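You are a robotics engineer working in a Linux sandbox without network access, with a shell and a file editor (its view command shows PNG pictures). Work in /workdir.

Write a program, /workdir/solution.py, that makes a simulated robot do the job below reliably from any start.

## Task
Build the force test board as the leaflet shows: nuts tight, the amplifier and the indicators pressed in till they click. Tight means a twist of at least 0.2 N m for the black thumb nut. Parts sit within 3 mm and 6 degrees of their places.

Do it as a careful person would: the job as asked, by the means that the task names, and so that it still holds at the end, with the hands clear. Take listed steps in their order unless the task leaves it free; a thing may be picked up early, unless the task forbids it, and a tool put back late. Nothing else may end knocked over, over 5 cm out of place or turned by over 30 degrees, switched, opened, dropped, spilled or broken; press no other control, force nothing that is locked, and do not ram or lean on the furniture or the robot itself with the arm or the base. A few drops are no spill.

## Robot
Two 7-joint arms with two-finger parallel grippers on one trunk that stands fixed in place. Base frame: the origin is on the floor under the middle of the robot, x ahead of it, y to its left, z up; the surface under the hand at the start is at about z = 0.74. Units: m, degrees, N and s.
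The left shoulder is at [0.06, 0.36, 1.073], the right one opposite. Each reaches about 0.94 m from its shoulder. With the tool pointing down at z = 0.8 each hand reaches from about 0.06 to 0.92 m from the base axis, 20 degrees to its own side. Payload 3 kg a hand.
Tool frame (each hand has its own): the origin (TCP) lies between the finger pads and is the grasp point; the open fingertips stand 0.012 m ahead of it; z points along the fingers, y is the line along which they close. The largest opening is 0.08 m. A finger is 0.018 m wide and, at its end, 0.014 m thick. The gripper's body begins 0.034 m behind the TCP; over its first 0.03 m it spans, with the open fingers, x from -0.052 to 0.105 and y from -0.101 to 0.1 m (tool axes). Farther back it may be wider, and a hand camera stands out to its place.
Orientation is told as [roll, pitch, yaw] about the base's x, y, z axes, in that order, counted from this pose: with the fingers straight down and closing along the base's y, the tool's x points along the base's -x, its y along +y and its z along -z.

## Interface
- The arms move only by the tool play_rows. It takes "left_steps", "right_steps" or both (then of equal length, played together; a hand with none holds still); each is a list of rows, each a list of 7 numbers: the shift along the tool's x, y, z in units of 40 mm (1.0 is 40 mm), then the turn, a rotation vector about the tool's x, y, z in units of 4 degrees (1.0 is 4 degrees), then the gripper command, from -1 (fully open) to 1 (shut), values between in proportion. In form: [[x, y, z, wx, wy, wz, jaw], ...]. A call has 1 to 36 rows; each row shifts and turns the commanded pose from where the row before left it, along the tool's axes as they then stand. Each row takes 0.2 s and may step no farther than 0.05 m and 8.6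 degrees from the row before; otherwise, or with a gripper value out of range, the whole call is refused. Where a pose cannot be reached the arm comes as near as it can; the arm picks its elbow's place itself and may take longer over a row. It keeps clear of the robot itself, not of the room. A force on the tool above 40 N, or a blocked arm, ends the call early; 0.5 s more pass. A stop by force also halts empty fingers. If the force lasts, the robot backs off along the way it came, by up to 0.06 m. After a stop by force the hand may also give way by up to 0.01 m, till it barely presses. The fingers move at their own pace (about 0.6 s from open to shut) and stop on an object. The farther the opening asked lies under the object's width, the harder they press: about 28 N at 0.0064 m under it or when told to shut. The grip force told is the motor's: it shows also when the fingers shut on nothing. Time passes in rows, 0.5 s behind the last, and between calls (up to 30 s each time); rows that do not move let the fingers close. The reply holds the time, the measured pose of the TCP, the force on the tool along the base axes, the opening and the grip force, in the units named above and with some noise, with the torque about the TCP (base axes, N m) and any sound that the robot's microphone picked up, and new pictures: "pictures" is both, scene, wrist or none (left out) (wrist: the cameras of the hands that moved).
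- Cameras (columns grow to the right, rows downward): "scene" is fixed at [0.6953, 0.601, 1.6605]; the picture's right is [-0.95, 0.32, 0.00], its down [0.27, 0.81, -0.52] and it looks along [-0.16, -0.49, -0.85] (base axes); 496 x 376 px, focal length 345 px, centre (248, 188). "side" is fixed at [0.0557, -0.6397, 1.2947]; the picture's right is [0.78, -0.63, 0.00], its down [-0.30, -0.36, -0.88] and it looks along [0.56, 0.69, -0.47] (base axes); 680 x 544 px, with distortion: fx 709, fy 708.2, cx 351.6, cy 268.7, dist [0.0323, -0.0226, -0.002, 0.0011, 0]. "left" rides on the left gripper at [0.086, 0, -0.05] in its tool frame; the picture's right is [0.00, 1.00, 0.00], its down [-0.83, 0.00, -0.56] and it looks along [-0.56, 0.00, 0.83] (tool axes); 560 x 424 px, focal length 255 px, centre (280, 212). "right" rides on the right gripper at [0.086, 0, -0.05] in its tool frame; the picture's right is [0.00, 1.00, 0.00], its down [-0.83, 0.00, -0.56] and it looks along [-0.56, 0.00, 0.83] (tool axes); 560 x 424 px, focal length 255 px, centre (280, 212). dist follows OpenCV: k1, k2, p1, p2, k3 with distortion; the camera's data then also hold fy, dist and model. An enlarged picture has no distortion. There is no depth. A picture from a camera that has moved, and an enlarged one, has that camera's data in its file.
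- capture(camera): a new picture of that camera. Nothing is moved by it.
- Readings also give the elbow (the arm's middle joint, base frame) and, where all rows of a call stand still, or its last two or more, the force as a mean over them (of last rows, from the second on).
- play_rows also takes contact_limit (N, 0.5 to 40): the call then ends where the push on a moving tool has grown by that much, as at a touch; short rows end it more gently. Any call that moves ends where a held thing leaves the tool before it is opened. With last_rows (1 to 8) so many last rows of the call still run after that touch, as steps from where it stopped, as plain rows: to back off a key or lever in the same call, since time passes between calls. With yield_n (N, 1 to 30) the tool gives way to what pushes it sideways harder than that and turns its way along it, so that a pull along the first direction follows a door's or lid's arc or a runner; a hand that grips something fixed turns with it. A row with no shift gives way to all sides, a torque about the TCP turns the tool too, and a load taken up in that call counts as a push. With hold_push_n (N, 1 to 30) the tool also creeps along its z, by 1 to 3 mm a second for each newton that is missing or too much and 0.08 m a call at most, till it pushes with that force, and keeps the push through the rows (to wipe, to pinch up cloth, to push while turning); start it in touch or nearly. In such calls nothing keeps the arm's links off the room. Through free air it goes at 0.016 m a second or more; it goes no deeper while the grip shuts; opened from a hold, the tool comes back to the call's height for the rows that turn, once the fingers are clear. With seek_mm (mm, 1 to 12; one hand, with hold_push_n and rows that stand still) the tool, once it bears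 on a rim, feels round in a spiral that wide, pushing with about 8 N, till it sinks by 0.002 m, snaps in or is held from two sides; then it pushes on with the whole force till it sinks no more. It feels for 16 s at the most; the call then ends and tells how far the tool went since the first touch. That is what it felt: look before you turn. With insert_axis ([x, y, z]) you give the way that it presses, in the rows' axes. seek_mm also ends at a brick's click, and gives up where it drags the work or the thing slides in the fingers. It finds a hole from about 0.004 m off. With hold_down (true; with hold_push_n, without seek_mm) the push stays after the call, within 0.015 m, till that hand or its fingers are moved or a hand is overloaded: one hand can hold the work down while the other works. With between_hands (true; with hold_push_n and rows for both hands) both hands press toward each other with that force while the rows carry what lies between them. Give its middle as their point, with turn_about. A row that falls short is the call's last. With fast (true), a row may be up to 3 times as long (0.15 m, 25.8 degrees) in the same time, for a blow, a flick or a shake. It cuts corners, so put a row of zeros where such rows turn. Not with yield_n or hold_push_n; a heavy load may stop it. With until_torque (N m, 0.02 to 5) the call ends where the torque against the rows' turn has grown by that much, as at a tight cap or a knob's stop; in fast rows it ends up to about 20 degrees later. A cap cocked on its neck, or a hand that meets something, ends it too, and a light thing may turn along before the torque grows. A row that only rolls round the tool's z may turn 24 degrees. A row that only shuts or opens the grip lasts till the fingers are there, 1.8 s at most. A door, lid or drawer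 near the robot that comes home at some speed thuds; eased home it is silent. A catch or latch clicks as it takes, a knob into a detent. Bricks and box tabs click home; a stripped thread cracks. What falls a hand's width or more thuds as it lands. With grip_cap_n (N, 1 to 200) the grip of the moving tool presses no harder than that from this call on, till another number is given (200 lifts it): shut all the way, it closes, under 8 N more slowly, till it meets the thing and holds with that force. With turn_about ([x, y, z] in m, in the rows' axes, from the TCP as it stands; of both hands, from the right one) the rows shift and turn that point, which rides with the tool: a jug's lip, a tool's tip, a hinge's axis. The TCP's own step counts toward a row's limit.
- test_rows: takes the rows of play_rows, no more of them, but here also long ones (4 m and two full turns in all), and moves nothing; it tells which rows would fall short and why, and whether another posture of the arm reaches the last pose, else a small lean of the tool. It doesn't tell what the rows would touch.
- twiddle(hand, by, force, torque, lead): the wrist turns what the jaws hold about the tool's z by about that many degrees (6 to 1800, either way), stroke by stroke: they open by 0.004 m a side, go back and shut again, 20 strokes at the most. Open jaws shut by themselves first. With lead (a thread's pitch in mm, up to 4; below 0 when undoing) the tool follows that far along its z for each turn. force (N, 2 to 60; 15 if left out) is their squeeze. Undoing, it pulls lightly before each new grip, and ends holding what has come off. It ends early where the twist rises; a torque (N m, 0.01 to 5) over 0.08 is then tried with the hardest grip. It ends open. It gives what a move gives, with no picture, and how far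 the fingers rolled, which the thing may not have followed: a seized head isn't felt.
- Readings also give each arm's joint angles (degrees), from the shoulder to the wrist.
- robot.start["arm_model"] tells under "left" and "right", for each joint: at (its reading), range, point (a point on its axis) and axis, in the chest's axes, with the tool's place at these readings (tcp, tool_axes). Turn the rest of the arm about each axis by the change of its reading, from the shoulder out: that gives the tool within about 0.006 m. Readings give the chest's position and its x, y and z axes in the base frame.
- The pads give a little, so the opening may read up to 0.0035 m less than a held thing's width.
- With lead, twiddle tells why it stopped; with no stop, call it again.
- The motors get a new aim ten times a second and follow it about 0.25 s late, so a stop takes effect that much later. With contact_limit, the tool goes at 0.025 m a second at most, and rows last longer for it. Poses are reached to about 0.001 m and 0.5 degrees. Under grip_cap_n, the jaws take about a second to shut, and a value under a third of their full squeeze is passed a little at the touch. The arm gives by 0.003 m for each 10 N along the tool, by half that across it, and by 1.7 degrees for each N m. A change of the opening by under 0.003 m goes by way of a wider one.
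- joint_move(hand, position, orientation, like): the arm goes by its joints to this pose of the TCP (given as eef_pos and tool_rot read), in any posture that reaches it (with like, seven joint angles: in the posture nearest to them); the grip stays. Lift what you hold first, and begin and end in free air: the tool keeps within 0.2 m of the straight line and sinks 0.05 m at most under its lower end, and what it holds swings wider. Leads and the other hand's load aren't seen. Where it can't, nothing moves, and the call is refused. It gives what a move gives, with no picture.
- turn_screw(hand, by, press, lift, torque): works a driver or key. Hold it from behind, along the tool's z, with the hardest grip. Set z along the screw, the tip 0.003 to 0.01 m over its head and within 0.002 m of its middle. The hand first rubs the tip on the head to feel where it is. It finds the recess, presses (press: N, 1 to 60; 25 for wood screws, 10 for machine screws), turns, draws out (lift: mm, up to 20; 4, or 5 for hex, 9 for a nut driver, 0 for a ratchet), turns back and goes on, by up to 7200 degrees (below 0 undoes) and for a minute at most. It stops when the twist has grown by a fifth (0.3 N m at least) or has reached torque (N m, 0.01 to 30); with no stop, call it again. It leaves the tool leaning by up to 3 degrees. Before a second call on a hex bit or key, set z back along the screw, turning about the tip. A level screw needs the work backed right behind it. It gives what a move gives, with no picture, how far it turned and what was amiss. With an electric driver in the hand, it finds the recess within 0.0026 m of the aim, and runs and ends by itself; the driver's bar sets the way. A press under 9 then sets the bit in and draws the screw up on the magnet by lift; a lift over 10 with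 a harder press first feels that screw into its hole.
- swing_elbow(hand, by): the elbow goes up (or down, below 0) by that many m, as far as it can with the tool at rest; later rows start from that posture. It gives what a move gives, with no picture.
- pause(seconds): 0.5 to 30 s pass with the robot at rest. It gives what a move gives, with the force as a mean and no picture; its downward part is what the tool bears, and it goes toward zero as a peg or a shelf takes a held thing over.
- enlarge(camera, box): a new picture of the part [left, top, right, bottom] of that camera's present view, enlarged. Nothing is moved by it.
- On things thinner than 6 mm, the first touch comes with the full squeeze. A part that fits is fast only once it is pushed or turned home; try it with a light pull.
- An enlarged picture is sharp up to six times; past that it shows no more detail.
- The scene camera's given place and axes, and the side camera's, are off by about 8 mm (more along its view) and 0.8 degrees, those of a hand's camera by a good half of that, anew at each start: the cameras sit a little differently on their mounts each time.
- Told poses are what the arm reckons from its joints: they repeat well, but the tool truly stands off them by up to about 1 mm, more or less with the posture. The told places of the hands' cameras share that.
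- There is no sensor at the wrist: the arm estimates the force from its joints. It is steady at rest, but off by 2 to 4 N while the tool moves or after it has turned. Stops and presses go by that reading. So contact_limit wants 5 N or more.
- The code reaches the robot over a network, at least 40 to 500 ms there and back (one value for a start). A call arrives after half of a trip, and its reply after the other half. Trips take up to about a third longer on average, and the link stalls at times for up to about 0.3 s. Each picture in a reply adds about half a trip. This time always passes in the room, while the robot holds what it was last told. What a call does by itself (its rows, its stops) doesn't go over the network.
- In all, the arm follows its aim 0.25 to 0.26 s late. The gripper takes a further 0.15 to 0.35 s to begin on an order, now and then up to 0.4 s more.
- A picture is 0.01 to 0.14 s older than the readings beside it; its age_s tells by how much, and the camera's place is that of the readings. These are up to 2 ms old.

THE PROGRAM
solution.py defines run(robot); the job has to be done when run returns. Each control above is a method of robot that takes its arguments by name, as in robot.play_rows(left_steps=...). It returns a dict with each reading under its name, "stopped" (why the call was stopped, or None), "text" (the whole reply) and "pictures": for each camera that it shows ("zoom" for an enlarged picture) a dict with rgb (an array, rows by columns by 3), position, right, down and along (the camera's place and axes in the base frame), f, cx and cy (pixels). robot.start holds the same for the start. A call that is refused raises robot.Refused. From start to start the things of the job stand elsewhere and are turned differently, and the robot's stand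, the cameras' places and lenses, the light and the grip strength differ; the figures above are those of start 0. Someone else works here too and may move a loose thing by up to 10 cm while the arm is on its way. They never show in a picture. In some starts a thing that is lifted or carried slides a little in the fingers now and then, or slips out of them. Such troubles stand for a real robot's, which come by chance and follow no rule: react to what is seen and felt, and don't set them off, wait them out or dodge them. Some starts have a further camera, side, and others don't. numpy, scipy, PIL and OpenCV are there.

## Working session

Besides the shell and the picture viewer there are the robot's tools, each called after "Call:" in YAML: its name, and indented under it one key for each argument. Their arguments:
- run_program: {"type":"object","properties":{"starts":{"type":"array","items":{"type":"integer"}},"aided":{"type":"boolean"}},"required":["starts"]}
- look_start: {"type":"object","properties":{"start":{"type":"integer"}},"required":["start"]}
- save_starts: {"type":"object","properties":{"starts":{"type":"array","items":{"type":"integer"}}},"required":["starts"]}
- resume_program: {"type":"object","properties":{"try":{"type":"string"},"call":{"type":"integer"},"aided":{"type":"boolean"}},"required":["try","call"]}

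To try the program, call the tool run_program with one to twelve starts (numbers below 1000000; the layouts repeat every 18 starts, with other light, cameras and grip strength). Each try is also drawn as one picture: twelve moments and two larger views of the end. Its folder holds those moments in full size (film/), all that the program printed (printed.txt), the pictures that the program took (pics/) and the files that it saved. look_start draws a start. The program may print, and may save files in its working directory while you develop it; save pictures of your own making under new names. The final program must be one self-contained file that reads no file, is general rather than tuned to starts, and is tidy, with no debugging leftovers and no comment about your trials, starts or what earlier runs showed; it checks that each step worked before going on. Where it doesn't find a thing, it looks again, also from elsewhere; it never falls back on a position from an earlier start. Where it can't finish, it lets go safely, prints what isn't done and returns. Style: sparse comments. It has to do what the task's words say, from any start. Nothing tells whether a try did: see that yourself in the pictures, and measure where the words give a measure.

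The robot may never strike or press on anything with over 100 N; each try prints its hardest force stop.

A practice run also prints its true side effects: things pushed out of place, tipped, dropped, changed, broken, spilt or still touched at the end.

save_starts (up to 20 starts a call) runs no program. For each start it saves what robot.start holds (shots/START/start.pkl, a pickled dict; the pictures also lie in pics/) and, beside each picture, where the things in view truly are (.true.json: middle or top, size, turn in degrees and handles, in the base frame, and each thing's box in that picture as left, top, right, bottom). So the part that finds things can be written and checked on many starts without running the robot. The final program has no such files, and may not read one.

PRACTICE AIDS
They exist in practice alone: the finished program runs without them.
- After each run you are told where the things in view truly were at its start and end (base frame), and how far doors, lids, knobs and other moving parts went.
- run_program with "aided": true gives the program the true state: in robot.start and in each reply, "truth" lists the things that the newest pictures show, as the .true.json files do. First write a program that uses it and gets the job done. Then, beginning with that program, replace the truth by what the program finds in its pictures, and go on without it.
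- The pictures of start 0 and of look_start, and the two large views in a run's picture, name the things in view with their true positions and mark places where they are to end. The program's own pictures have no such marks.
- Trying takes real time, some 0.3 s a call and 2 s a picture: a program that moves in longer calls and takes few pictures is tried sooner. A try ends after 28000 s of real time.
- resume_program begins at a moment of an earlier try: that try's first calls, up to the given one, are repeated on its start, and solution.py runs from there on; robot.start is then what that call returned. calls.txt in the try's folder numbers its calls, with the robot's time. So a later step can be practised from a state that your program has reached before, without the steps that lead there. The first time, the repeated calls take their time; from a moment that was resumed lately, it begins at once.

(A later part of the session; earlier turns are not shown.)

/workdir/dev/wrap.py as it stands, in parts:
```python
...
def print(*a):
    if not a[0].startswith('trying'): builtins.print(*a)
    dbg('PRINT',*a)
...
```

```bash
cd /workdir
for d in runs/021_start* runs/016_start*; do echo $d snaps $(grep -c "heard: snap" $d/log.txt) pops $(grep -c "heard: pop" $d/log.txt) thud $(grep -c "thud" $d/log.txt) presses $(grep -c " press" $d/log.txt); done; cat src/d_world.py; grep -h -A3 "lined" runs/021_start*/log.txt | awk '/lined/{l=$0} /let go .* w1[23]\./{split(l,a," "); z=a[5]; gsub("]","",z); q=$6; gsub("]","",q); if (z>805) printf "%s lift%s h%.1f %s; ", a[6], a[9], q-z, $9}'
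```

```text
runs/021_start73 snaps 6 pops 0 thud 0 presses 5
runs/021_start74 snaps 6 pops 0 thud 0 presses 3
runs/021_start75 snaps 6 pops 0 thud 0 presses 5
runs/021_start76 snaps 6 pops 0 thud 0 presses 5
runs/021_start77 snaps 6 pops 0 thud 0 presses 4
runs/021_start78 snaps 6 pops 0 thud 0 presses 60
runs/021_start79 snaps 6 pops 0 thud 1 presses 5
runs/021_start80 snaps 6 pops 1 thud 0 presses 4
runs/021_start85 snaps 6 pops 0 thud 0 presses 5
runs/021_start86 snaps 6 pops 0 thud 0 presses 5
runs/021_start87 snaps 6 pops 0 thud 0 presses 5
runs/021_start88 snaps 6 pops 0 thud 0 presses 5
runs/016_start63 snaps 6 pops 0 thud 0 presses 4
runs/016_start64 snaps 6 pops 0 thud 0 presses 4
runs/016_start65 snaps 7 pops 1 thud 0 presses 6
runs/016_start66 snaps 6 pops 0 thud 0 presses 5
runs/016_start67 snaps 1 pops 0 thud 0 presses 0
runs/016_start68 snaps 6 pops 0 thud 0 presses 5
runs/016_start69 snaps 6 pops 0 thud 0 presses 5
runs/016_start70 snaps 6 pops 0 thud 0 presses 4
runs/016_start71 snaps 6 pops 0 thud 0 presses 4
runs/016_start72 snaps 6 pops 0 thud 0 presses 6


# ---------------------------------------------------------------- the kit and the room round it

class Kind:
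    """A kind of part; all in mm.

    The fingers hold it on its band of heights, across one of its widths (by the tool's yaw). Over the base its middle
    first meets the board at the height touch, may be let go at entry, and ends at seat, after so much thread.
    """

    def __init__(self, name, shape, tint, band, widths, places, touch, entry, seat, thread=0.0, turns=24, flips=False):
        self.name, self.shape, self.tint, self.band, self.widths = name, shape, tint, band, widths
        self.seats = [at(x, y, seat) for x, y in places]
        self.touch, self.entry, self.thread = (touch - seat) * MM, (entry - seat) * MM, thread * MM
        self.round, self.flips = turns > 2, flips
        self.radius, self.top = float(norm(shape.points).max()), float(shape.points[:, 2].max())
        spins = np.array([turn(EY, flip) @ turn(UP, 360 / turns * k) for flip in (0, 180)[:1 + flips] for k in range(turns)])
        self.likenesses = Pose(np.zeros((len(spins), 3)), spins)


AMPLIFIER = Kind("amplifier", AMPLIFIER_SHAPE, "green", (-4, 12), {90: 29.5, 0: 51.5}, [(0, 0)], 22, 19, 15.5, turns=2)
DAMPER = Kind("rubber damper", DAMPER_SHAPE, "black", (-4.5, 4.5), {0: 38}, STUDS, 67.5, 52, 6.5, flips=True)
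CELL = Kind("load cell", CELL_SHAPE, "blue", (-7.5, 7.5), {0: 34}, STUDS, 70.5, 54, 19.5, flips=True)
SPACER = Kind("brass spacer", SPACER_SHAPE, "brass", (-4.1, 4.1), {0: 24}, STUDS, 67, 52, 32, flips=True)
PANEL = Kind("panel", PANEL_SHAPE, None, (-4, 4), {90: 55, -90: 55}, [(0, 0)], 66.5, 44, 40.5, turns=1)
NUT = Kind("thumb nut", NUT_SHAPE, "black", (-2.6, 6.6), {0: 27.4}, STUDS, 69.5, 61, 51.5, thread=7.5)
GREEN_LAMP = Kind("green indicator", LAMP_SHAPE, "green", (-3.5, 6), {0: 14}, LAMP_HOLES[:1], 55.5, 52.5, 48)
RED_LAMP = Kind("red indicator", LAMP_SHAPE, "red", (-3.5, 6), {0: 14}, LAMP_HOLES[1:], 55.5, 52.5, 48)
SMALL_KINDS = AMPLIFIER, DAMPER, CELL, SPACER, NUT, GREEN_LAMP, RED_LAMP


def tinted_like(kind):
    return [other for other in (*SMALL_KINDS, PANEL) if other.tint == kind.tint]


class Part(namedtuple("Part", "kind pose score")):
    @property
    def points(self):
        return self.pose.map(self.kind.shape.points)


TABLE_LEVEL, TRAY_LEVEL = -20.5, -10.5
PANEL_REST = at(125, 0, 5.5)
LEAFLET_LEAN = turn(EY, 28.5)


def slab(x, y, half_x, half_y, top):
    return np.array([(x + a * half_x, y + b * half_y, top) for a in (-1, 1) for b in (-1, 1)]) * MM


def post(x, y, radius, top):
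    return (spokes(12) * radius + vec(x, y, top)) * MM


TRAY_SOLIDS = [slab(45, 0, 130, 389, TRAY_LEVEL), slab(-10, -193.5, 12, 26, -2.5), slab(0, 0, 15, 133, 0),
               *(slab(0, y, 48, 10, 0) for y in (-100, 100)),
               *(slab(125, y, 27, 10, 1.5) for y in (-68, 68)),
               *(post(104.3, -174.4 - 42.6 * k, 10, -0.5) for k in range(5)),
               *(post(-10, y, 3, -5) for y in (-338, -273.5)),
               *(post(x, y, 3, -5) for x in (-5, 100.5) for y in (190, 265, 335))]
BASE_SOLIDS = [slab(0, 0, 40, 125, 1.5), slab(0, 0, 12, 26, 9.5), *(post(x, y, 4, 62.5) for x, y in STUDS)]
FENCE_SOLIDS = [slab(0, y, 450, 100, 230) for y in (-680, 680)]


def leaflet_solids(foot):
    steps = np.arange(0, 340, 3)
    return [foot.map(slab(x + 100, 0, 100, 211, z + 2)) for x, z in zip(steps * LEAFLET_LEAN[0, 2], (steps + 3) * LEAFLET_LEAN[2, 2])]


def skin(x, y, z, spacing):
    """Points on the faces of the box with these ranges (mm)."""
    axes = [np.linspace(*span, int(np.ceil(abs(span[1] - span[0]) / spacing)) + 1) for span in (x, y, z)]
    grid = np.stack(np.meshgrid(*axes, indexing="ij"), -1)
    outside = np.ones(grid.shape[:3], bool)
    outside[1:-1, 1:-1, 1:-1] = False
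    return grid[outside] * MM


def finger_points(inner, outer):
    """The room that the fingers sweep between two openings."""
    a, b = inner / 2 / MM, outer / 2 / MM
    one = np.vstack([skin((-9, 9), (a, b + 14.5), (-5.5, 12), 6), skin((-10.5, 10.5), (a + 8, b + 26), (-34, -5.5), 8)])
    return np.vstack([one, one * vec(1, -1, 1)])


BODY_POINTS = np.vstack([skin((-15, 15), (-102, 102), (-40, -34), 14), skin((-20, 20), (-102, 102), (-51, -50), 14),
                         skin((-27, 27), (-102, 102), (-112, -66), 18), skin((-53, -30), (-32, 32), (-83, -45), 14),
                         skin((28, 80), (-6, 6), (-95, -76), 14),
                         skin((-12, 12), (-12, 12), (-12, 12), 12) @ turn(EY, -34).T + vec(93, 0, -66) * MM,
                         *((spokes(18) * 48 - z * UP) * MM for z in range(112, 260, 18))])


class Terrain:
    """The heights of things round the board, on a millimetre grid."""

    def __init__(self, corner, height):
        self.corner, self.height, self.widened = corner, height, {}

    @staticmethod
    def table(board):
        return Terrain(board.p[:2] - vec(0.45, 0.7), np.full((900, 1400), board.p[2] + TABLE_LEVEL * MM, np.float32))

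    def plus(self, solids):
        height = self.height.copy()
        for points in solids:
            cells = np.clip(np.rint((points[:, :2] - self.corner) / MM), 0, np.array(height.shape) - 1).astype(np.int32)
            (x0, y0), (x1, y1) = cells.min(0), cells.max(0) + 1
            cover = np.zeros((x1 - x0, y1 - y0), np.float32)
            cv2.fillConvexPoly(cover, cv2.convexHull(np.int32(cells[:, ::-1] - (y0, x0))), float(points[:, 2].max()))
            np.maximum(height[x0:x1, y0:y1], cover, out=height[x0:x1, y0:y1])
        return Terrain(self.corner, height)

    def shaved(self):
        """The same with less of a margin round things."""
        return Terrain(self.corner, cv2.erode(self.height, np.ones((3, 3), np.uint8)) - 0.6 * MM)

    def holds(self, place):
        """Whether that place lies in the part of the table that the hands work on."""
        return bool(np.all(np.abs(place[:2] - self.corner - vec(0.47, 0.7)) < vec(0.32, 0.56)))

    def above(self, points, margin=0):
        """How far the points lie over the highest thing within that margin (mm) of them."""
        if margin not in self.widened:
            self.widened[margin] = cv2.dilate(self.height, np.ones((2 * margin + 1,) * 2, np.uint8))
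        x, y = (np.clip(((points[..., k] - self.corner[k]) / MM + 0.5).astype(np.int32), 0, self.height.shape[k] - 1)
                for k in (0, 1))
        return points[..., 2] - self.widened[margin][x, y]

    def gaps(self, poses, points, *margins):
        """For each margin and pose, the least height of these points of the tool over the terrain."""
        gaps = np.empty((len(margins), len(poses.p)))
        for first in range(0, len(poses.p), 200):
            placed = poses.take(slice(first, first + 200)).map(points)
            gaps[:, first:first + 200] = [self.above(placed, margin).min(1) for margin in margins]
        return gaps

    def crowding(self, poses, fingers):
        """0 for a hand with room round it, more where it is tight, infinite where it would touch."""
        cost = np.full(len(poses.p), np.inf)
        close, wide = self.gaps(poses, fingers, 2, 7) / MM
        free = np.flatnonzero(close > 1.8)
        body_close, body_wide = self.gaps(poses.take(free), BODY_POINTS, 7, 18) / MM
        tight = (0.6 * np.clip(3.5 - close[free], 0, 2) + 0.25 * np.clip(1.8 - wide[free], 0, 5)
                 + 0.2 * np.clip(10 - body_close, 0, 8) + 0.05 * np.clip(12 - body_wide, 0, 25))
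        cost[free] = np.where(body_close > 3, tight, np.inf)
        return cost

    def airy(self, poses, points):
        """Whether the tool, with these points beside its body, keeps well away from everything."""
        return self.gaps(poses, np.vstack([points, BODY_POINTS]), 18)[0] > 15 * MM

    def rest(self, shape, pose):
        """That pose, lowered or raised till the shape rests on the terrain."""
        return pose.shifted(UP * (0.3 * MM - self.above(pose.map(shape.points)).min()))

    def in_sight(self, eye, points):
        """The share of these points that nothing hides from the eye."""
        lines = points[:, None] + np.arange(4 * MM, 0.12, 2 * MM)[:, None] * unit(eye - points)[:, None]
        return float(np.mean(self.above(lines).min(1) > 0))

    def first_hit(self, eye, ray, lift):
        """Where a ray comes down to that height over the terrain."""
        points = eye + np.arange(0.05, 0.8, 2 * MM)[:, None] * ray
        return points[np.argmax(self.above(points) < lift)]
tilt40 lift5.5 h3.1 False; tilt41 lift5.5 h3.0 False; tilt0 lift3.5 h1.8 False; tilt37 lift4.5 h2.3 False; tilt0 lift3.5 h1.5 False; tilt40 lift5.5 h4.1 False; tilt40 lift5.5 h2.2 False; tilt0 lift4.5 h1.7 False; tilt10 lift2.5 h0.0 True; tilt0 lift2.5 h0.5 True; tilt0 lift4.5 h2.3 False; tilt10 lift2.5 h0.1 True; tilt10 lift3.5 h1.8 False; tilt0 lift3.5 h1.7 False; tilt10 lift2.5 h1.1 False; tilt41 lift5.5 h3.2 False; tilt40 lift5.5 h3.4 False; tilt0 lift3.5 h1.5 False; tilt20 lift3.5 h1.4 False; tilt0 lift3.5 h1.2 False; tilt0 lift3.5 h1.3 False; tilt10 lift0.5 h0.2 True; tilt0 lift3.5 h1.7 False; tilt30 lift4.5 h1.8 False; tilt20 lift3.5 h1.6 False; tilt0 lift4.5 h1.9 False; tilt0 lift1.5 h1.2 True; tilt10 lift3.5 h1.3 False; tilt10 lift3.5 h1.1 False; tilt40 lift4.5 h2.1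 False; tilt0 lift4.5 h1.8 False; tilt41 lift4.5 h2.0 False; tilt0 lift3.5 h1.4 False; tilt10 lift3.5 h0.7 False; tilt40 lift5.5 h3.6 False; tilt0 lift3.5 h1.2 True; tilt37 lift4.5 h2.9 False; tilt20 lift3.5 h1.6 False; tilt10 lift4.5 h1.7 False; tilt41 lift4.5 h2.3 False; tilt0 lift4.5 h2.3 False; tilt0 lift3.5 h2.3 False; tilt10 lift2.5 h0.3 False; tilt0 lift4.5 h1.9 False; tilt41 lift5.5 h2.9 False; tilt10 lift3.5 h1.0 False; tilt0 lift3.5 h1.7 False; tilt10 lift3.5 h1.5 False; tilt0 lift2.5 h0.9 True; tilt20 lift3.5 h1.2 False; tilt30 lift3.5 h1.2 False; tilt10 lift3.5 h1.4 False; tilt0 lift3.5 h1.4 False; tilt20 lift3.5 h0.6 False; tilt20 lift3.5 h0.6 False; tilt0 lift3.5 h1.6 False; tilt41 lift4.5 h1.8 False; tilt0 lift3.5 h1.7 False; tilt0 lift3.5 h1.3 False; 
```

```bash
cd /workdir && cat src/c_fit.py src/e_see.py; ls pics | head -30; ls tmp | head -60
```

```text
# ---------------------------------------------------------------- fitting shapes to the edges in pictures

class Edges:
    """The sharp edges of a picture, looked up by place and direction."""
    BINS = 8

    def __init__(self, rgb):
        r, g, b = cv2.split(np.log(rgb.astype(np.float32) + 40))
        xx = xy = yy = 0
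        for channel, blur in (((r + g + b) / 3, 1.0), (0.8 * (r - g), 1.4), (0.6 * (b - (r + g) / 2), 1.4)):
            channel = cv2.GaussianBlur(channel, (0, 0), blur)
            gx, gy = (cv2.Scharr(channel, cv2.CV_32F, *d, scale=1 / 32) for d in ((1, 0), (0, 1)))
            xx, xy, yy = xx + gx * gx, xy + gx * gy, yy + gy * gy
        size = np.sqrt((xx + yy) / 2 + np.hypot((xx - yy) / 2, xy))
        way = 0.5 * np.arctan2(2 * xy, xx - yy)
        floor = max(2.0 * float(np.median(size)), 0.006)
        size = np.maximum(size - 0.7 * cv2.GaussianBlur(size, (0, 0), 3), 0)
        gx, gy = (np.int16(np.minimum(size / floor, 300) * 100 * f(way)) for f in (np.cos, np.sin))
        found = cv2.Canny(gx, gy, 100, 180, L2gradient=True)
        _, labels, stats, _ = cv2.connectedComponentsWithStats(found)
        rows, columns = np.nonzero((found > 0) & (stats[:, cv2.CC_STAT_AREA] >= 8)[labels])
        way, peak = way[rows, columns], size[rows, columns]
        self.pixels = np.zeros((len(rows) + 1, 2))
        self.strength = np.append(np.minimum(1, peak / (2.5 * floor)), 0)
        if len(rows):
            pixels, across = np.stack([columns, rows], 1), np.stack([np.cos(way), np.sin(way)], 1)
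            low, high = (ndimage.map_coordinates(size, (pixels + s * across).T[::-1], order=1) for s in (-1, 1))
            offset = np.clip(0.5 * (high - low) / np.maximum(2 * peak - low - high, 1e-6), -0.7, 0.7)
            self.pixels[:-1] = pixels + offset[:, None] * across
        self.nearest = np.full((self.BINS, *size.shape), len(rows), np.min_scalar_type(len(rows)))
        for k in range(self.BINS):
            chosen = np.flatnonzero(np.cos(2 * (way - k * np.pi / self.BINS)) > 0.7)
            if len(chosen):
                blank = np.ones(size.shape, np.uint8)
                blank[rows[chosen], columns[chosen]] = 0
                _, label = cv2.distanceTransformWithLabels(blank, cv2.DIST_L2, 5, labelType=cv2.DIST_LABEL_PIXEL)
                self.nearest[k] = chosen[label - 1]

    def match(self, pixels, across):
        k = np.rint(np.arctan2(across[:, 1], across[:, 0]) * self.BINS / np.pi).astype(int) % self.BINS
        index = self.nearest[k, np.rint(pixels[:, 1]).astype(int), np.rint(pixels[:, 0]).astype(int)]
        return self.pixels[index], self.strength[index]


Matches = namedtuple("Matches", "which piece lever normal seen miss gap weight strength")


def matches(shape, view, p, R):
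    """For each visible piece of the shape at each of the poses, the nearest like edge in the picture."""
    which, piece = shape.visible(np.einsum("nji,nj->ni", R, view.eye.p - p))
    to_eye = (view.eye.R.T @ R)[which]
    lever = np.einsum("nij,nj->ni", to_eye, shape.points[piece])
    point = lever + ((p - view.eye.p) @ view.eye.R)[which]
    pixels = view.centre + view.f * point[:, :2] / np.maximum(point[:, 2:], 1e-3)
    keep = view.inside(pixels, 2)
    keep[keep] = ~view.hidden[tuple(pixels[keep].astype(int).T[::-1])]
    which, piece, to_eye, lever, point, pixels = (a[keep] for a in (which, piece, to_eye, lever, point, pixels))
    smooth, sight = shape.smooth[piece], unit(point)
    way = np.einsum("nij,nj->ni", to_eye, (shape.along + shape.bulge)[piece])
    normal = np.where(smooth[:, None], way - sight * (way * sight).sum(1, keepdims=True), np.cross(sight, way))
    weight = norm(normal)
    normal = unit(normal)
    seen, strength = view.edges.match(pixels, normal)
    gap = (seen - pixels) * point[:, 2:] / view.f
    return Matches(which, piece, lever, normal, seen, (gap * normal[:, :2]).sum(1),
                   np.maximum(np.hypot(*gap.T) - 0.7 * point[:, 2] / view.f, 0), weight, strength)


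def stiffness(shift, spin, frame=np.eye(3)):
    """How firmly a fit keeps to its first pose, from the leeway (mm, degrees) along the frame's axes."""
    leeway = np.concatenate([np.broadcast_to(shift, 3) * MM, np.radians(np.broadcast_to(spin, 3))])
    axes = np.kron(np.eye(2), frame)
    return axes @ np.diag(leeway ** -2.0) @ axes.T


Fit = namedtuple("Fit", "pose score support")


def fit(shape, views, poses, firm, reach=5.0, fine=0.35):
    """Pulls each first pose onto the edges that lie within reach (mm); gives the best fits first."""
    p, R = Pose.stack(poses)
    first_p, first_R = p, R
    widths = np.concatenate([np.geomspace(reach, fine, 9), [fine] * 4]) * MM
    for step, width in enumerate(widths):
        count = len(p)
        normal, pull = np.zeros((count, 6, 6)), np.zeros((count, 6))
        support, total = np.zeros(count), np.full(count, 3.0)
        for view in views:
            m = matches(shape, view, p, R)
            weight = m.weight * m.strength / (1 + (m.gap / width) ** 2) ** 2
            rows = np.hstack([m.normal @ view.eye.R.T, np.cross(m.lever, m.normal) @ view.eye.R.T])
            gather = sparse.csr_matrix((weight, (m.which, np.arange(len(weight)))), (count, len(weight)))
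            normal += (gather @ (rows[:, :, None] * rows[:, None]).reshape(-1, 36)).reshape(-1, 6, 6)
            pull += gather @ (rows * m.miss[:, None])
            support += np.bincount(m.which, weight, count)
            total += np.bincount(m.which, m.weight, count)
        strayed = np.hstack([p - first_p, Rotation.from_matrix(R @ first_R.transpose(0, 2, 1)).as_rotvec()])
        score = support / total
        if step == len(widths) - 1:
            return [Fit(Pose(p[k], R[k]), float(score[k]), float(support[k])) for k in np.argsort(-score)]
        noise = (2 * width) ** 2
        change = np.linalg.solve(normal / noise + firm + stiffness(width / MM * 2, 20),
                                 (pull / noise - strayed @ firm)[..., None])[..., 0]
        p, R = p + change[:, :3], Rotation.from_rotvec(change[:, 3:]).as_matrix() @ R
        if step >= 2:
            keep = np.argsort(-score)[:max(12, int(0.62 * count))]
            p, R, first_p, first_R = p[keep], R[keep], first_p[keep], first_R[keep]


# ---------------------------------------------------------------- finding the panel, truing a camera

def find_panel(view, top):
    """The panel, known by its pattern of seven holes, if it lies flat with its top near that height."""
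    grey = cv2.GaussianBlur(np.log(view.rgb.mean(2, dtype=np.float32) + 20), (0, 0), 0.8)
    disc = cv2.getStructuringElement(cv2.MORPH_ELLIPSE, (19, 19))
    dark = cv2.morphologyEx(grey, cv2.MORPH_BLACKHAT, disc)
    _, _, stats, centres = cv2.connectedComponentsWithStats(np.uint8(dark > 0.35))
    spots = view.on_level(centres[1:], top)
    sizes = np.sqrt(stats[1:, cv2.CC_STAT_AREA]) / [view.scale(spot) for spot in spots]
    spots = spots[(sizes > 3 * MM) & (sizes < 12 * MM)]
    pattern = np.array([(*hole, 0) for hole in STUDS + LAMP_HOLES]) * MM
    span = norm(pattern[1] - pattern[0])
    best = None
    for a, b in itertools.permutations(spots, 2):
        if abs(norm(b - a) / span - 1) < 0.06:
            pose = Pose((a + b) / 2, turn(UP, heading(b - a) - 90))
            misses = norm(pose.map(pattern * norm(b - a) / span)[:, None] - spots).min(1)
            if misses.max() < 3.5 * MM and (best is None or misses.sum() < best[0]):
                best = misses.sum(), pose.shifted((pose.p - view.eye.p) * (span / norm(b - a) - 1) - 4 * MM * UP)


def edge_pairs(shape, view, pose, spread):
    """The shape's points and the edge pixels that they fall on, if the view shows it near that pose."""
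    tries = [pose.shifted(spread * MM * way) for way in (*spokes(6), UP, -UP, 0 * UP)]
    best = fit(shape, [view], tries, stiffness(3 * spread, spread / 3), reach=spread, fine=0.5)[0]
    m = matches(shape, view, best.pose.p[None], best.pose.R[None])
    good = (m.gap < 0.8 * MM) & (m.strength > 0)
    if best.score < 0.5 or good.sum() < 40:
        return []
    return [(view, shape.points[m.piece[good]], m.seen[good], unit(m.normal[good, :2]))]


def calibrate(views, panel, own_view):
    """The camera's true seat on the hand and the panel's pose, from views of the panel and of the open fingers."""
    def panel_at(x):
        return Pose(panel.p + x[6:9], rotation(x[9] * UP) @ panel.R)

    def misses(x):
        rows = [0.1 * x[:6] / vec(*[5 * MM] * 3, *[0.01] * 3)]
        for view, points, seen, across in pairs:
            view.remount(x[:6])
            pose, trust = (view.tool, 4.0) if view is own_view else (panel_at(x), 1.0)
            rows.append(trust * ((view.project(pose.map(points)) - seen) * across).sum(1) / view.scale(pose.p) / MM)
        return np.concatenate(rows)

    pairs = [pair for view in views for pair in edge_pairs(PANEL_SHAPE, view, panel, 6)]
    if len(pairs) < 3:
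        raise Trouble("the panel shows in too few views")
    x = least_squares(misses, np.zeros(10), loss="soft_l1", f_scale=0.5, x_scale=MM).x
    own_view.remount(x[:6])
    pairs += edge_pairs(OPEN_PADS_SHAPE, own_view, own_view.tool, 2)
    x = least_squares(misses, x, loss="soft_l1", f_scale=0.5, x_scale=MM).x
    if np.percentile(np.abs(misses(x)), 85) > 1.8:
        raise Trouble("the views of the panel don't agree")
    return x[:6], panel_at(x)


# ---------------------------------------------------------------- finding the parts

LEAFLET_PRINT = np.array([(0, -215, 12), (0, 215, 12), (0, 215, 345), (0, -215, 345)]) * MM
OPEN_FINGERS = finger_points(0.08, 0.08)
LEAST_TINT = {"red": 0.25, "green": 0.25, "brass": 0.15, "blue": 0.02, "black": 0.4}


def colour_cast(views, corners):
    """A camera's gains for red, green and blue, from the darkest view of a white face."""
    white = min((np.median(view.rgb[outline(view, corners)], 0) for view in views), key=max)
    return white / white.mean()


def tint_mask(view, tint, strict=False):
    r, g, b = cv2.split(np.log(np.float32(cv2.GaussianBlur(view.rgb, (0, 0), 0.8) / view.cast) + 12))
    red, blue = r - g, b - (r + g) / 2
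    if tint == "black":
        light = (r + g + b) / 3
        dark = (light < np.percentile(light[::4, ::4], 75) - (0.9 if strict else 0.35)) & (np.hypot(red, blue) < 0.3)
        if strict:
            dark &= cv2.morphologyEx(light, cv2.MORPH_BLACKHAT, np.ones((51, 51), np.uint8)) > 0.3
        return dark
    return {"red": red > 0.5, "green": (red < -0.27) & (blue < 0.16), "brass": (blue < -0.43) & (np.abs(red - 0.17) < 0.25),
            "blue": blue > 0.33, "any": np.hypot(red, blue) > 0.27}[tint]


def outline(view, *clouds, grow=0):
    """The pixels that these convex clouds of points cover."""
    mask = np.zeros(view.rgb.shape[:2], np.uint8)
    for points in clouds:
        pixels = np.clip(view.project(points), -5000, 5000)
        cv2.fillConvexPoly(mask, cv2.convexHull(np.int32(np.rint(pixels))), 1)
    return cv2.dilate(mask, np.ones((2 * grow + 1,) * 2, np.uint8)) > 0


def own_fingers(view):
    return outline(view, *np.split(view.tool.map(OPEN_FINGERS), 2), grow=4)


def large_patches(view, mask):
    _, labels, stats, _ = cv2.connectedComponentsWithStats(np.uint8(mask))
    return mask & (stats[:, cv2.CC_STAT_AREA] > 2600)[labels]


def shows(view, mask, points):
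    """Whether the points fall on the picture, and on the mask."""
    pixels = np.rint(view.project(points))
    inside = view.inside(pixels)
    u, v = np.moveaxis(np.where(inside[..., None], pixels, 0).astype(np.int32), -1, 0)
    return inside, inside & mask[v, u]


def find_leaflet(views, tray):
    """The middle of the foot of the leaflet, which leans behind the tray."""
    guesses = [tray @ at(x, y, TABLE_LEVEL, turn(UP, yaw) @ LEAFLET_LEAN)
               for x in range(195, 260, 8) for y in range(-110, 111, 10) for yaw in range(-6, 7, 4)]
    best = fit(LEAFLET_SHAPE, views, guesses, stiffness((30, 30, 0.5), (0.3, 0.3, 5)), fine=1.0)[0]
    if best.score < 0.5:
        raise Trouble("the leaflet doesn't show")
    return Pose(best.pose.p, best.pose.R @ LEAFLET_LEAN.T)


def tall_things(views, tray):
    """Columns round the large coloured things beside the tray, carved out by all the views."""
    solids = []
    masks = [(large_patches(view, tint_mask(view, "any")), own_fingers(view)) for view in views]
    for sign in (-1, 1):
        grid = np.mgrid[-250:250:5, 400:590:5, 40:270:10].transpose(1, 2, 3, 0) * vec(1, sign, 1)
        points = tray.map(grid * MM)
        votes, free = np.zeros(grid.shape[:3], int), np.zeros(grid.shape[:3], bool)
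        for view, (coloured, hidden) in zip(views, masks):
            seen, taken = shows(view, ndimage.binary_closing(np.pad(coloured, 4, "edge"), iterations=3)[4:-4, 4:-4], points)
            votes += taken
            free |= seen & ~taken & ~shows(view, hidden, points)[1]
        tops = (grid[..., 2] * ((votes > 1) & ~free)).max(2)
        solids += [tray.map(slab(*grid[i, j, 0, :2], 3, 3, tops[i, j] + 10)) for i, j in zip(*np.nonzero(tops))]
    return solids


def sightings(view, tint, ground, leaflet):
    """Places where the view shows a patch of that tint, with the patches' sizes."""
    mask = tint_mask(view, tint, strict=True) & ~own_fingers(view)
    mask &= ~outline(view, leaflet.map(LEAFLET_PRINT @ LEAFLET_LEAN.T))
    if tint == "black":
        share = cv2.GaussianBlur(np.float32(mask), (0, 0), 5)
        mask = (share > 0.5) & (share > cv2.dilate(share, np.ones((15, 15), np.uint8)) - 0.08)
    else:
        mask &= ~large_patches(view, mask)
    _, _, stats, centres = cv2.connectedComponentsWithStats(np.uint8(mask))
    for area, centre in zip(stats[1:, cv2.CC_STAT_AREA], centres[1:]):
        ray = view.rays(centre)
        place = ground.first_hit(view.eye.p, ray, 8 * MM)
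        if area >= 10 and view.inside(centre, 6) and ground.holds(place):
            yield place + (tint == "blue") * 12 * MM * square_to(ray, UP), np.sqrt(area) / view.scale(place)


def guesses(kind, pose):
    if kind is PANEL:
        return jostled(pose, 4, 2, 40)
    tilts = [rotation(way * np.radians(tilt)) for tilt in range(0, 91 if kind.flips else 181, 30)
             for way in spokes(max(1, round(11 * np.sin(np.radians(tilt)))))]
    if kind.round:
        return [Pose(pose.p + 0.45 * kind.radius * way, R) for R in tilts for way in (*spokes(5), 0 * UP)]
    return [Pose(pose.p, R @ turn(UP, yaw)) for R in tilts for yaw in range(0, 180, 22)]


def jostled(pose, shift, spin, count):
    """The pose and some others round it, about that many mm and degrees off."""
    steps = np.random.default_rng(0).normal(size=(count, 2, 3))
    return [pose] + [Pose(pose.p + shift * MM * a, rotation(np.radians(spin) * b) @ pose.R) for a, b in steps]


def squared(kind, pose):
    """The same pose of a round part with its y axis level."""
    return pose @ at(0, 0, 0, turn(UP, heading(pose.R[2]))) if kind.round else pose


def levelled(pose):
    """The nearest pose with one of the axes upright."""
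    k = np.argmax(np.abs(pose.R[2]))
    return Pose(pose.p, rotation(swing(pose.R[:, k] * np.sign(pose.R[2, k]), UP)) @ pose.R)


def has_tint(kind, views, pose):
    masks = ((tint_mask(view, kind.tint), outline(view, pose.map(kind.shape.points))) for view in views)
    return kind is PANEL or any((tinted & covered).sum() > LEAST_TINT[kind.tint] * covered.sum() for tinted, covered in masks)


def recognise(kind, views, near, ground):
    """The likeliest pose of such a part lying near that one; its score is 0 if the tint is wrong."""
    def rating(found):
        points = found.pose.map(kind.shape.points)
        heights = ground.above(points) / MM
        if np.median(heights) < -1 or ground.above(points, 2).min() > 20 * MM:
            return 0.0
        return found.score - 0.025 * np.clip(abs(heights.min()) - 2, 0, 6)

    fits = fit(kind.shape, views, guesses(kind, near), stiffness(30, 90), fine=0.45)
    again = [pose for found in fits[::2] for pose in jostled(found.pose, 1.2, 10, 6)]
    best = max(fits + fit(kind.shape, views, again, stiffness(30, 90), reach=2.5, fine=0.45), key=rating)
    pose = squared(kind, best.pose)
    if angle_apart(levelled(pose).R, pose.R) < 12:
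        level = fit(kind.shape, views, [levelled(pose)], stiffness(3, (0.01, 0.01, 5)), reach=2, fine=0.45)[0]
        if level.score > best.score - 0.15:
            resting = ground.rest(kind.shape, level.pose)
            pose = resting if norm(resting.p - level.pose.p) < 4 * MM else level.pose
    return Part(kind, pose, rating(best) * has_tint(kind, views, pose))


def held_pose(kind, view, expected):
    """The pose of a part in the fingers: as expected, or slid down, or else shifted and tipped; None if it doesn't show."""
    across = view.tool.R[:, 1]
    down = square_to(-UP, across)
    aside = np.cross(across, down)
    frame = np.column_stack([aside, across, down])
    pitches = [0] if kind.shape is LAMP_SHAPE else range(-36, 37, 12)
    slid = [expected.shifted(d * MM * down) for d in range(-4, 17, 2)]
    tipped = [Pose(pose.p + d * MM * aside, turn(across, pitch) @ pose.R)
              for pose in slid[::2] for d in range(-12, 13, 4) for pitch in pitches]
    best = fit(kind.shape, [view], [expected], stiffness((0.7, 0.5, 1.5), (1, 2, 1), frame), reach=2)[0]
    for poses, leeway, good in ((slid, (0.7, 0.5, 2), 0.62), (tipped, (3, 0.5, 3), 0.5)):
        if best.score < good:
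            other = fit(kind.shape, [view], poses, stiffness(leeway, (1, 2 + len(pitches), 1), frame), reach=2.5)[0]
            best = other if other.score > best.score + 0.1 else best
    return best.pose if best.score > 0.3 else None


def find_parts(views, ground, leaflet):
    """All that may be a loose part in these wide views, the likeliest first."""
    hidden, parts = [own_fingers(view) for view in views], []
    for tint in LEAST_TINT:
        seen = [found for view in views for found in sightings(view, tint, ground, leaflet)]
        while seen:
            near = [norm(place - seen[0][0]) < 16 * MM for place, _ in seen]
            place, size = (np.median(column, 0) for column in zip(*itertools.compress(seen, near)))
            seen = [found for found, taken in zip(seen, near) if not taken]
            good = [view for view, mask in zip(views, hidden) if np.subtract(*np.int8(shows(view, mask, place)))]
            good = sorted(good, key=lambda view: -view.scale(place))[:4]
            kinds = [kind for kind in SMALL_KINDS if kind.tint == tint and (tint != "green" or kind.round == (size < 24 * MM))]
            parts += [recognise(kind, good, Pose(place, np.eye(3)), ground) for kind in kinds if good]
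    return distinct(part for part in parts if part.score > 0.25)


def distinct(parts):
    kept = []
    for part in sorted(parts, key=lambda part: -part.score):
        if all(norm(part.pose.p - other.pose.p) > 1.2 * min(part.kind.radius, other.kind.radius) for other in kept):
            kept.append(part)
    return kept
S.py
__pycache__
a.txt
b.txt
d1.py
e1.py
e2.py
e3.py
e4.py
m.png
m2.png
mem.txt
mont.py
mounts.pkl
p1.txt
p2.txt
t.py
```

```bash
cd /workdir && grep " press" runs/021_start78/log.txt | head -8 | cut -c1-300; sed -n '/^ 7[89][0-9]\./,$p' runs/021_start78/log.txt | grep -v "pressed" | cut -c1-220 | head -70
```

```text
 670.8  press
 743.1  press
 785.0  press
 815.2    > l [830.2 91.2 771.8] F [0.9, -0.8, -0.7] w23.9 the left forearm leant on something, up to 42 N | hardest press of base, trunk or arm so far: 42 N | stopped in row 3 (left hand): the arm was blocked (forearm on something outside); the commanded pose is now the measured one
 816.4    > l [837.1 90.6 796.5] F [-1.3, 0.8, -0.1] w23.9 hardest press of base, trunk or arm so far: 42 N
 817.2    > l [837.1 90.5 796.3] F [-0.9, 0.1, -0.4] w23.9 hardest press of base, trunk or arm so far: 42 N
 818.6    > l [837.1 90.5 796.3] F [-0.9, 0.1, -0.2] w80.0 hardest press of base, trunk or arm so far: 42 N
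 820.3    > l [793.8 -25.6 938.7] F [1.0, 1.4, -0.4] w80.0 hardest press of base, trunk or arm so far: 42 N
 780.9  let go [629.8 106.1 819.3] w12.9 click False
 785.0  board pic[109] s0.84 d[-0.0 -0.3 0.2] 0.0deg [0.6 -1.0 -0.8] -0.33
 785.0  gauge green indicator 0 pic[109] s0.68 d[0.4 0.1 1.5] 0.1deg h 1.5
 785.0  press
 788.9    > r [628.8 103.8 832.3] F [0.0, 1.0, 2.9] w0.0 heard: snap
 791.4  board pic[110] s0.82 d[0.1 -1.4 0.0] 0.0deg [0.6 -1.0 -0.7] -0.35
 791.4  gauge green indicator 0 pic[110] s0.71 d[0.3 -0.0 -0.4] 0.0deg h -0.4
 791.4 DONE green indicator 0 
 801.1 INSPECT red indicator ([204.9 -14.1 -9.2] t0 h-83 y78) s0.58 -> red indicator ([207.1 -14.2 -9.9] t149 h166 y166) s0.78 [111, 112] 
 801.1  plan left w15 pitch-114 at [5.0 0.2 10.0] tilt36 yaw180 ROUGH to ([-160.1 -119.9 -9.2] t149 h166 y166) strain 1.3 crowd inf
 815.2    > l [830.2 91.2 771.8] F [0.9, -0.8, -0.7] w23.9 the left forearm leant on something, up to 42 N | hardest press of base, trunk or arm so far: 42 N | stopped in row 3 (left hand): the arm was blocked (forearm o
 816.4    > l [837.1 90.6 796.5] F [-1.3, 0.8, -0.1] w23.9 hardest press of base, trunk or arm so far: 42 N
 816.4  pick pic[113] s0.65 d[-0.2 0.3 0.0] 0.5deg w23.9 g0 the fingers didn't get the red indicator
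 816.4 PRINT trying again: the fingers didn't get the red indicator
 817.2    > l [837.1 90.5 796.3] F [-0.9, 0.1, -0.4] w23.9 hardest press of base, trunk or arm so far: 42 N
 818.6    > l [837.1 90.5 796.3] F [-0.9, 0.1, -0.2] w80.0 hardest press of base, trunk or arm so far: 42 N
 820.3    > l [793.8 -25.6 938.7] F [1.0, 1.4, -0.4] w80.0 hardest press of base, trunk or arm so far: 42 N
 822.4    > l [795.7 198.5 945.3] F [-1.4, 0.3, 0.3] w80.0 hardest press of base, trunk or arm so far: 42 N
 824.7    > l [685.9 97.3 910.6] F [1.5, -0.8, 1.7] w80.0 hardest press of base, trunk or arm so far: 42 N
 824.7 stock [114, 115, 116] damr 95,51 t63 0.47; indr 206,-14 t18 0.45; damr -88,-230 t90 0.39; nutt 94,-92 t63 0.34; damr 36,-95 t96 0.30; damr 36,-67 t97 0.30; nutt 28,-487 t63 0.29; nutt 41,-21 t54 0.28; nutt -77,-23
 836.1    > l [740.2 96.1 830.9] F [-1.0, 0.0, -0.3] w80.0 hardest press of base, trunk or arm so far: 42 N
 837.8    > l [782.4 -31.0 821.8] F [0.5, -0.1, -0.4] w80.0 hardest press of base, trunk or arm so far: 42 N
 839.9    > l [812.0 164.3 832.5] F [0.9, -0.5, -1.9] w80.0 hardest press of base, trunk or arm so far: 42 N
 839.9 INSPECT red indicator ([206.0 -14.0 -15.0] t18 h-11 y169) s0.45 -> red indicator ([207.2 -14.2 -10.1] t149 h167 y167) s0.65 [117, 118, 119] 
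 839.9 PRINT trying again: no room for the fingers round the red indicator
 844.0    > l [772.9 182.4 945.2] F [0.8, 0.0, -1.6] w80.0 hardest press of base, trunk or arm so far: 42 N
 846.3    > l [795.3 -25.8 938.7] F [0.1, -1.8, -0.3] w80.0 hardest press of base, trunk or arm so far: 42 N
 850.3    > l [739.3 43.8 946.4] F [-0.1, -0.5, 0.4] w80.0 hardest press of base, trunk or arm so far: 42 N
 850.3 stock [120, 121, 122] indr 207,-14 t149 0.65; damr 42,76 t56 0.51; damr 95,51 t63 0.47; damr 37,92 t55 0.44; nutt 44,98 t56 0.43; damr -88,-230 t90 0.39; damr 31,22 t53 0.37; nutt 94,-92 t63 0.34; damr 17,129 t90 
 862.9    > l [778.5 51.6 861.6] F [-1.5, -1.1, 0.6] w80.0 hardest press of base, trunk or arm so far: 42 N
 865.2    > l [779.3 146.0 830.1] F [-0.7, -1.0, -0.8] w80.0 hardest press of base, trunk or arm so far: 42 N
 865.2 INSPECT red indicator ([207.2 -14.2 -10.1] t149 h167 y167) s0.65 -> red indicator ([206.8 -14.2 -10.0] t147 h166 y166) s0.75 [123, 124] 
 865.2  plan left w15 pitch124 at [-5.0 -0.2 10.0] tilt24 yaw0 ROUGH to ([-160.1 -119.9 -9.2] t147 h166 y166) strain 0.7 crowd inf
 870.9    > l [838.8 91.0 798.6] F [-1.1, 1.5, 1.0] w23.7 hardest press of base, trunk or arm so far: 42 N
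 872.1    > l [838.8 91.1 798.5] F [-0.7, 1.7, 1.6] w23.7 hardest press of base, trunk or arm so far: 42 N
 874.7    > l [838.5 91.4 757.8] F [1.7, -0.4, 0.4] w23.7 hardest press of base, trunk or arm so far: 42 N
 875.9    > l [838.5 91.4 757.8] F [2.6, 0.5, -0.1] w12.6 hardest press of base, trunk or arm so far: 42 N
 877.6    > l [838.4 91.4 798.6] F [1.1, 0.8, 1.4] w12.6 hardest press of base, trunk or arm so far: 42 N
 877.6  pick pic[125] s0.82 d[0.2 0.2 0.0] 0.3deg w12.6 g45 
 882.2    > l [480.5 -6.1 793.5] F [2.1, -0.3, -0.8] w12.6 hardest press of base, trunk or arm so far: 42 N
 884.6    > l [480.1 -5.5 757.4] F [-0.8, -1.7, -2.0] w12.6 hardest press of base, trunk or arm so far: 42 N
 884.6  let go [480.1 -5.5 757.4] w12.6 click False
 886.1    > l [480.1 -5.5 757.4] F [-0.9, -1.1, -2.8] w21.6 hardest press of base, trunk or arm so far: 42 N
 887.7    > l [480.2 -5.7 792.8] F [-0.5, -1.9, -2.6] w21.6 hardest press of base, trunk or arm so far: 42 N
 889.8    > l [520.1 -29.8 873.1] F [-2.0, -2.8, -2.2] w21.6 hardest press of base, trunk or arm so far: 42 N
 891.6    > l [370.6 -2.8 870.4] F [-1.5, -4.0, -2.3] w21.6 hardest press of base, trunk or arm so far: 42 N
 891.6 INSPECT red indicator ([-160.1 -119.9 -9.2] t147 h76 y76) s0.90 -> red indicator ([-159.4 -119.6 -10.4] t146 h95 y95) s0.76 [126, 127] 
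 891.6  plan right w14 pitch-105 at [-2.8 -0.0 8.7] tilt41 yaw95  to ([-50.2 -260.0 -3.3] t90 h180 y180) strain 0.0 crowd 0.0
 909.0    > l [359.4 499.9 1103.0] F [-1.5, -1.8, -0.2] w21.6 hardest press of base, trunk or arm so far: 42 N
 912.5    > r [480.6 -11.8 797.4] F [0.1, -1.0, -0.3] w23.0 hardest press of base, trunk or arm so far: 42 N
 913.8    > r [480.7 -12.0 797.6] F [-0.4, -0.4, -0.7] w23.0 hardest press of base, trunk or arm so far: 42 N
 916.4    > r [480.9 -11.9 758.4] F [0.3, -0.4, -0.2] w23.0 hardest press of base, trunk or arm so far: 42 N
 917.5    > r [480.8 -11.9 758.4] F [-1.1, -0.8, -0.2] w12.9 hardest press of base, trunk or arm so far: 42 N
 919.3    > r [481.3 -11.1 798.3] F [-1.2, 0.1, -0.4] w12.9 hardest press of base, trunk or arm so far: 42 N
 919.3  pick pic[128] s0.64 d[-0.0 0.1 0.0] 0.1deg w12.9 g45 
 923.5    > r [594.0 -154.7 801.7] F [1.4, -0.6, 1.1] w12.9 hardest press of base, trunk or arm so far: 42 N
 925.9    > r [593.7 -154.8 766.1] F [-0.1, 0.2, -0.4] w12.9 hardest press of base, trunk or arm so far: 42 N
 925.9  let go [593.7 -154.8 766.1] w12.9 click False
 927.0    > r [593.7 -154.8 766.1] F [-0.2, 0.4, -0.6] w21.9 hardest press of base, trunk or arm so far: 42 N
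 928.7    > r [593.7 -155.0 800.9] F [-0.5, -0.4, 0.3] w21.9 hardest press of base, trunk or arm so far: 42 N
 930.2    > r [597.1 -112.7 879.6] F [-0.2, -0.5, -0.8] w21.9 hardest press of base, trunk or arm so far: 42 N
 932.1    > r [545.4 -255.9 877.9] F [-1.1, -0.6, -0.4] w21.9 hardest press of base, trunk or arm so far: 42 N
 932.1 INSPECT red indicator ([-50.2 -260.0 -2.2] t100 h180 y-180) s0.90 -> red indicator ([-49.0 -260.4 -3.3] t90 h-178 y180) s0.84 [129, 130] 
 932.1  plan left w14 pitch-41 at [-1.2 -0.0 12.9] tilt49 yaw-178  to None strain 0.5 crowd 0.9
 939.3    > r [361.2 -500.5 1102.7] F [-1.3, 5.2, -0.2] w21.9 hardest press of base, trunk or arm so far: 42 N
 944.9    > l [582.1 -155.9 806.8] F [0.5, -1.6, -2.0] w22.5 hardest press of base, trunk or arm so far: 42 N
 946.1    > l [583.2 -155.4 806.7] F [-1.3, -2.5, -1.8] w22.5 hardest press of base, trunk or arm so far: 42 N
 948.7    > l [583.3 -155.7 766.8] F [2.1, -1.3, 2.0] w22.5 hardest press of base, trunk or arm so far: 42 N
 949.9    > l [583.3 -155.7 766.9] F [0.8, -1.4, 0.3] w12.4 hardest press of base, trunk or arm so far: 42 N
 951.6    > l [583.0 -155.7 807.0] F [1.3, 0.2, 0.3] w12.4 hardest press of base, trunk or arm so far: 42 N
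```

```bash
cd /workdir && python3 - <<'EOF'
import cv2,glob,numpy as np
a=cv2.imread('runs/021_start73/film/11_%s'%glob.glob('runs/021_start73/film/11_*')[0].split('11_')[-1]); print(a.shape)
EOF
ls runs | head -20; ls runs/001*/pics 2>/dev/null | head
```

```text
(400, 640, 3)
002_start4
003_start11
005_start3
006_start14
007_start18
007_start19
007_start20
007_start21
007_start22
007_start23
008_start16
008_start17
009_start16
009_start17
010_start37
010_start39
010_start41
010_start42
010_start43
010_start46
```

```bash
cd /workdir; grep -E "leant|blocked|touched|bump" runs/*/log.txt | cut -c1-260 | head -20; echo; cat runs/0{13,16,21}*/log.txt | grep "   >" | sed -E 's/^.* w[0-9.]+ //' | tr '|' '\n' | sed -E 's/[-0-9.]+/N/g; s/^ +//; s/ +$//' | cut -c1-110 | sort | uniq -c | sort -rn; python3 dev/show.py r021_start78 111 112 113 114! 115! 116!
```

```text
runs/021_start78/log.txt: 815.2    > l [830.2 91.2 771.8] F [0.9, -0.8, -0.7] w23.9 the left forearm leant on something, up to 42 N | hardest press of base, trunk or arm so far: 42 N | stopped in row 3 (left hand): the arm was blocked (forearm on something out

    165 stopped in row N (left hand): TOUCH
    150 heard: snap
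    124 stopped in row N (right hand): TOUCH
    116 left hand out of reach, approached as far as the arm can: row N (row N: joint N at its end (N is at the should
     58 the left tool went since the first touch: [N, N, N]
     56 stopped in row N (left hand): it sank and bears again, or is held from two sides; the commanded pose is now th
     56 hardest press of base, trunk or arm so far: N N
     35 strokes: N
     35 fingers rolled: N
     34 the right tool went since the first touch: [N, N, N]
     33 stopped in row N (right hand): it sank and bears again, or is held from two sides; the commanded pose is now t
     20 stopped in row N (right hand): the torque grew by the amount asked; the commanded pose is now the measured one
      7 stopped: the twist at the wrist rose to the torque asked for
      6 stopped in row N (left hand): the held thing left the tool; the commanded pose is now the measured one
      3 stopped in row N (right hand): the force on the tool passed its limit at N N (the readings are from after the 
      3 stopped in row N (left hand): the torque grew by the amount asked; the commanded pose is now the measured one
      2 stopped in row N (right hand): the held thing left the tool; the commanded pose is now the measured one
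      2 stopped in row N (left hand): the force on the tool passed its limit at N N (the readings are from after the s
      2 left hand out of reach, approached as far as the arm can: row N (row N: the arm would meet the other arm; shor
      2 heard: pop
      1 the left forearm leant on something, up to N N
      1 stopped in row N (left hand): the arm was blocked (forearm on something outside); the commanded pose is now th
      1 left hand out of reach, approached as far as the arm can: row N (row N: the arm is stretched; short by N m and
      1 heard: thud
```

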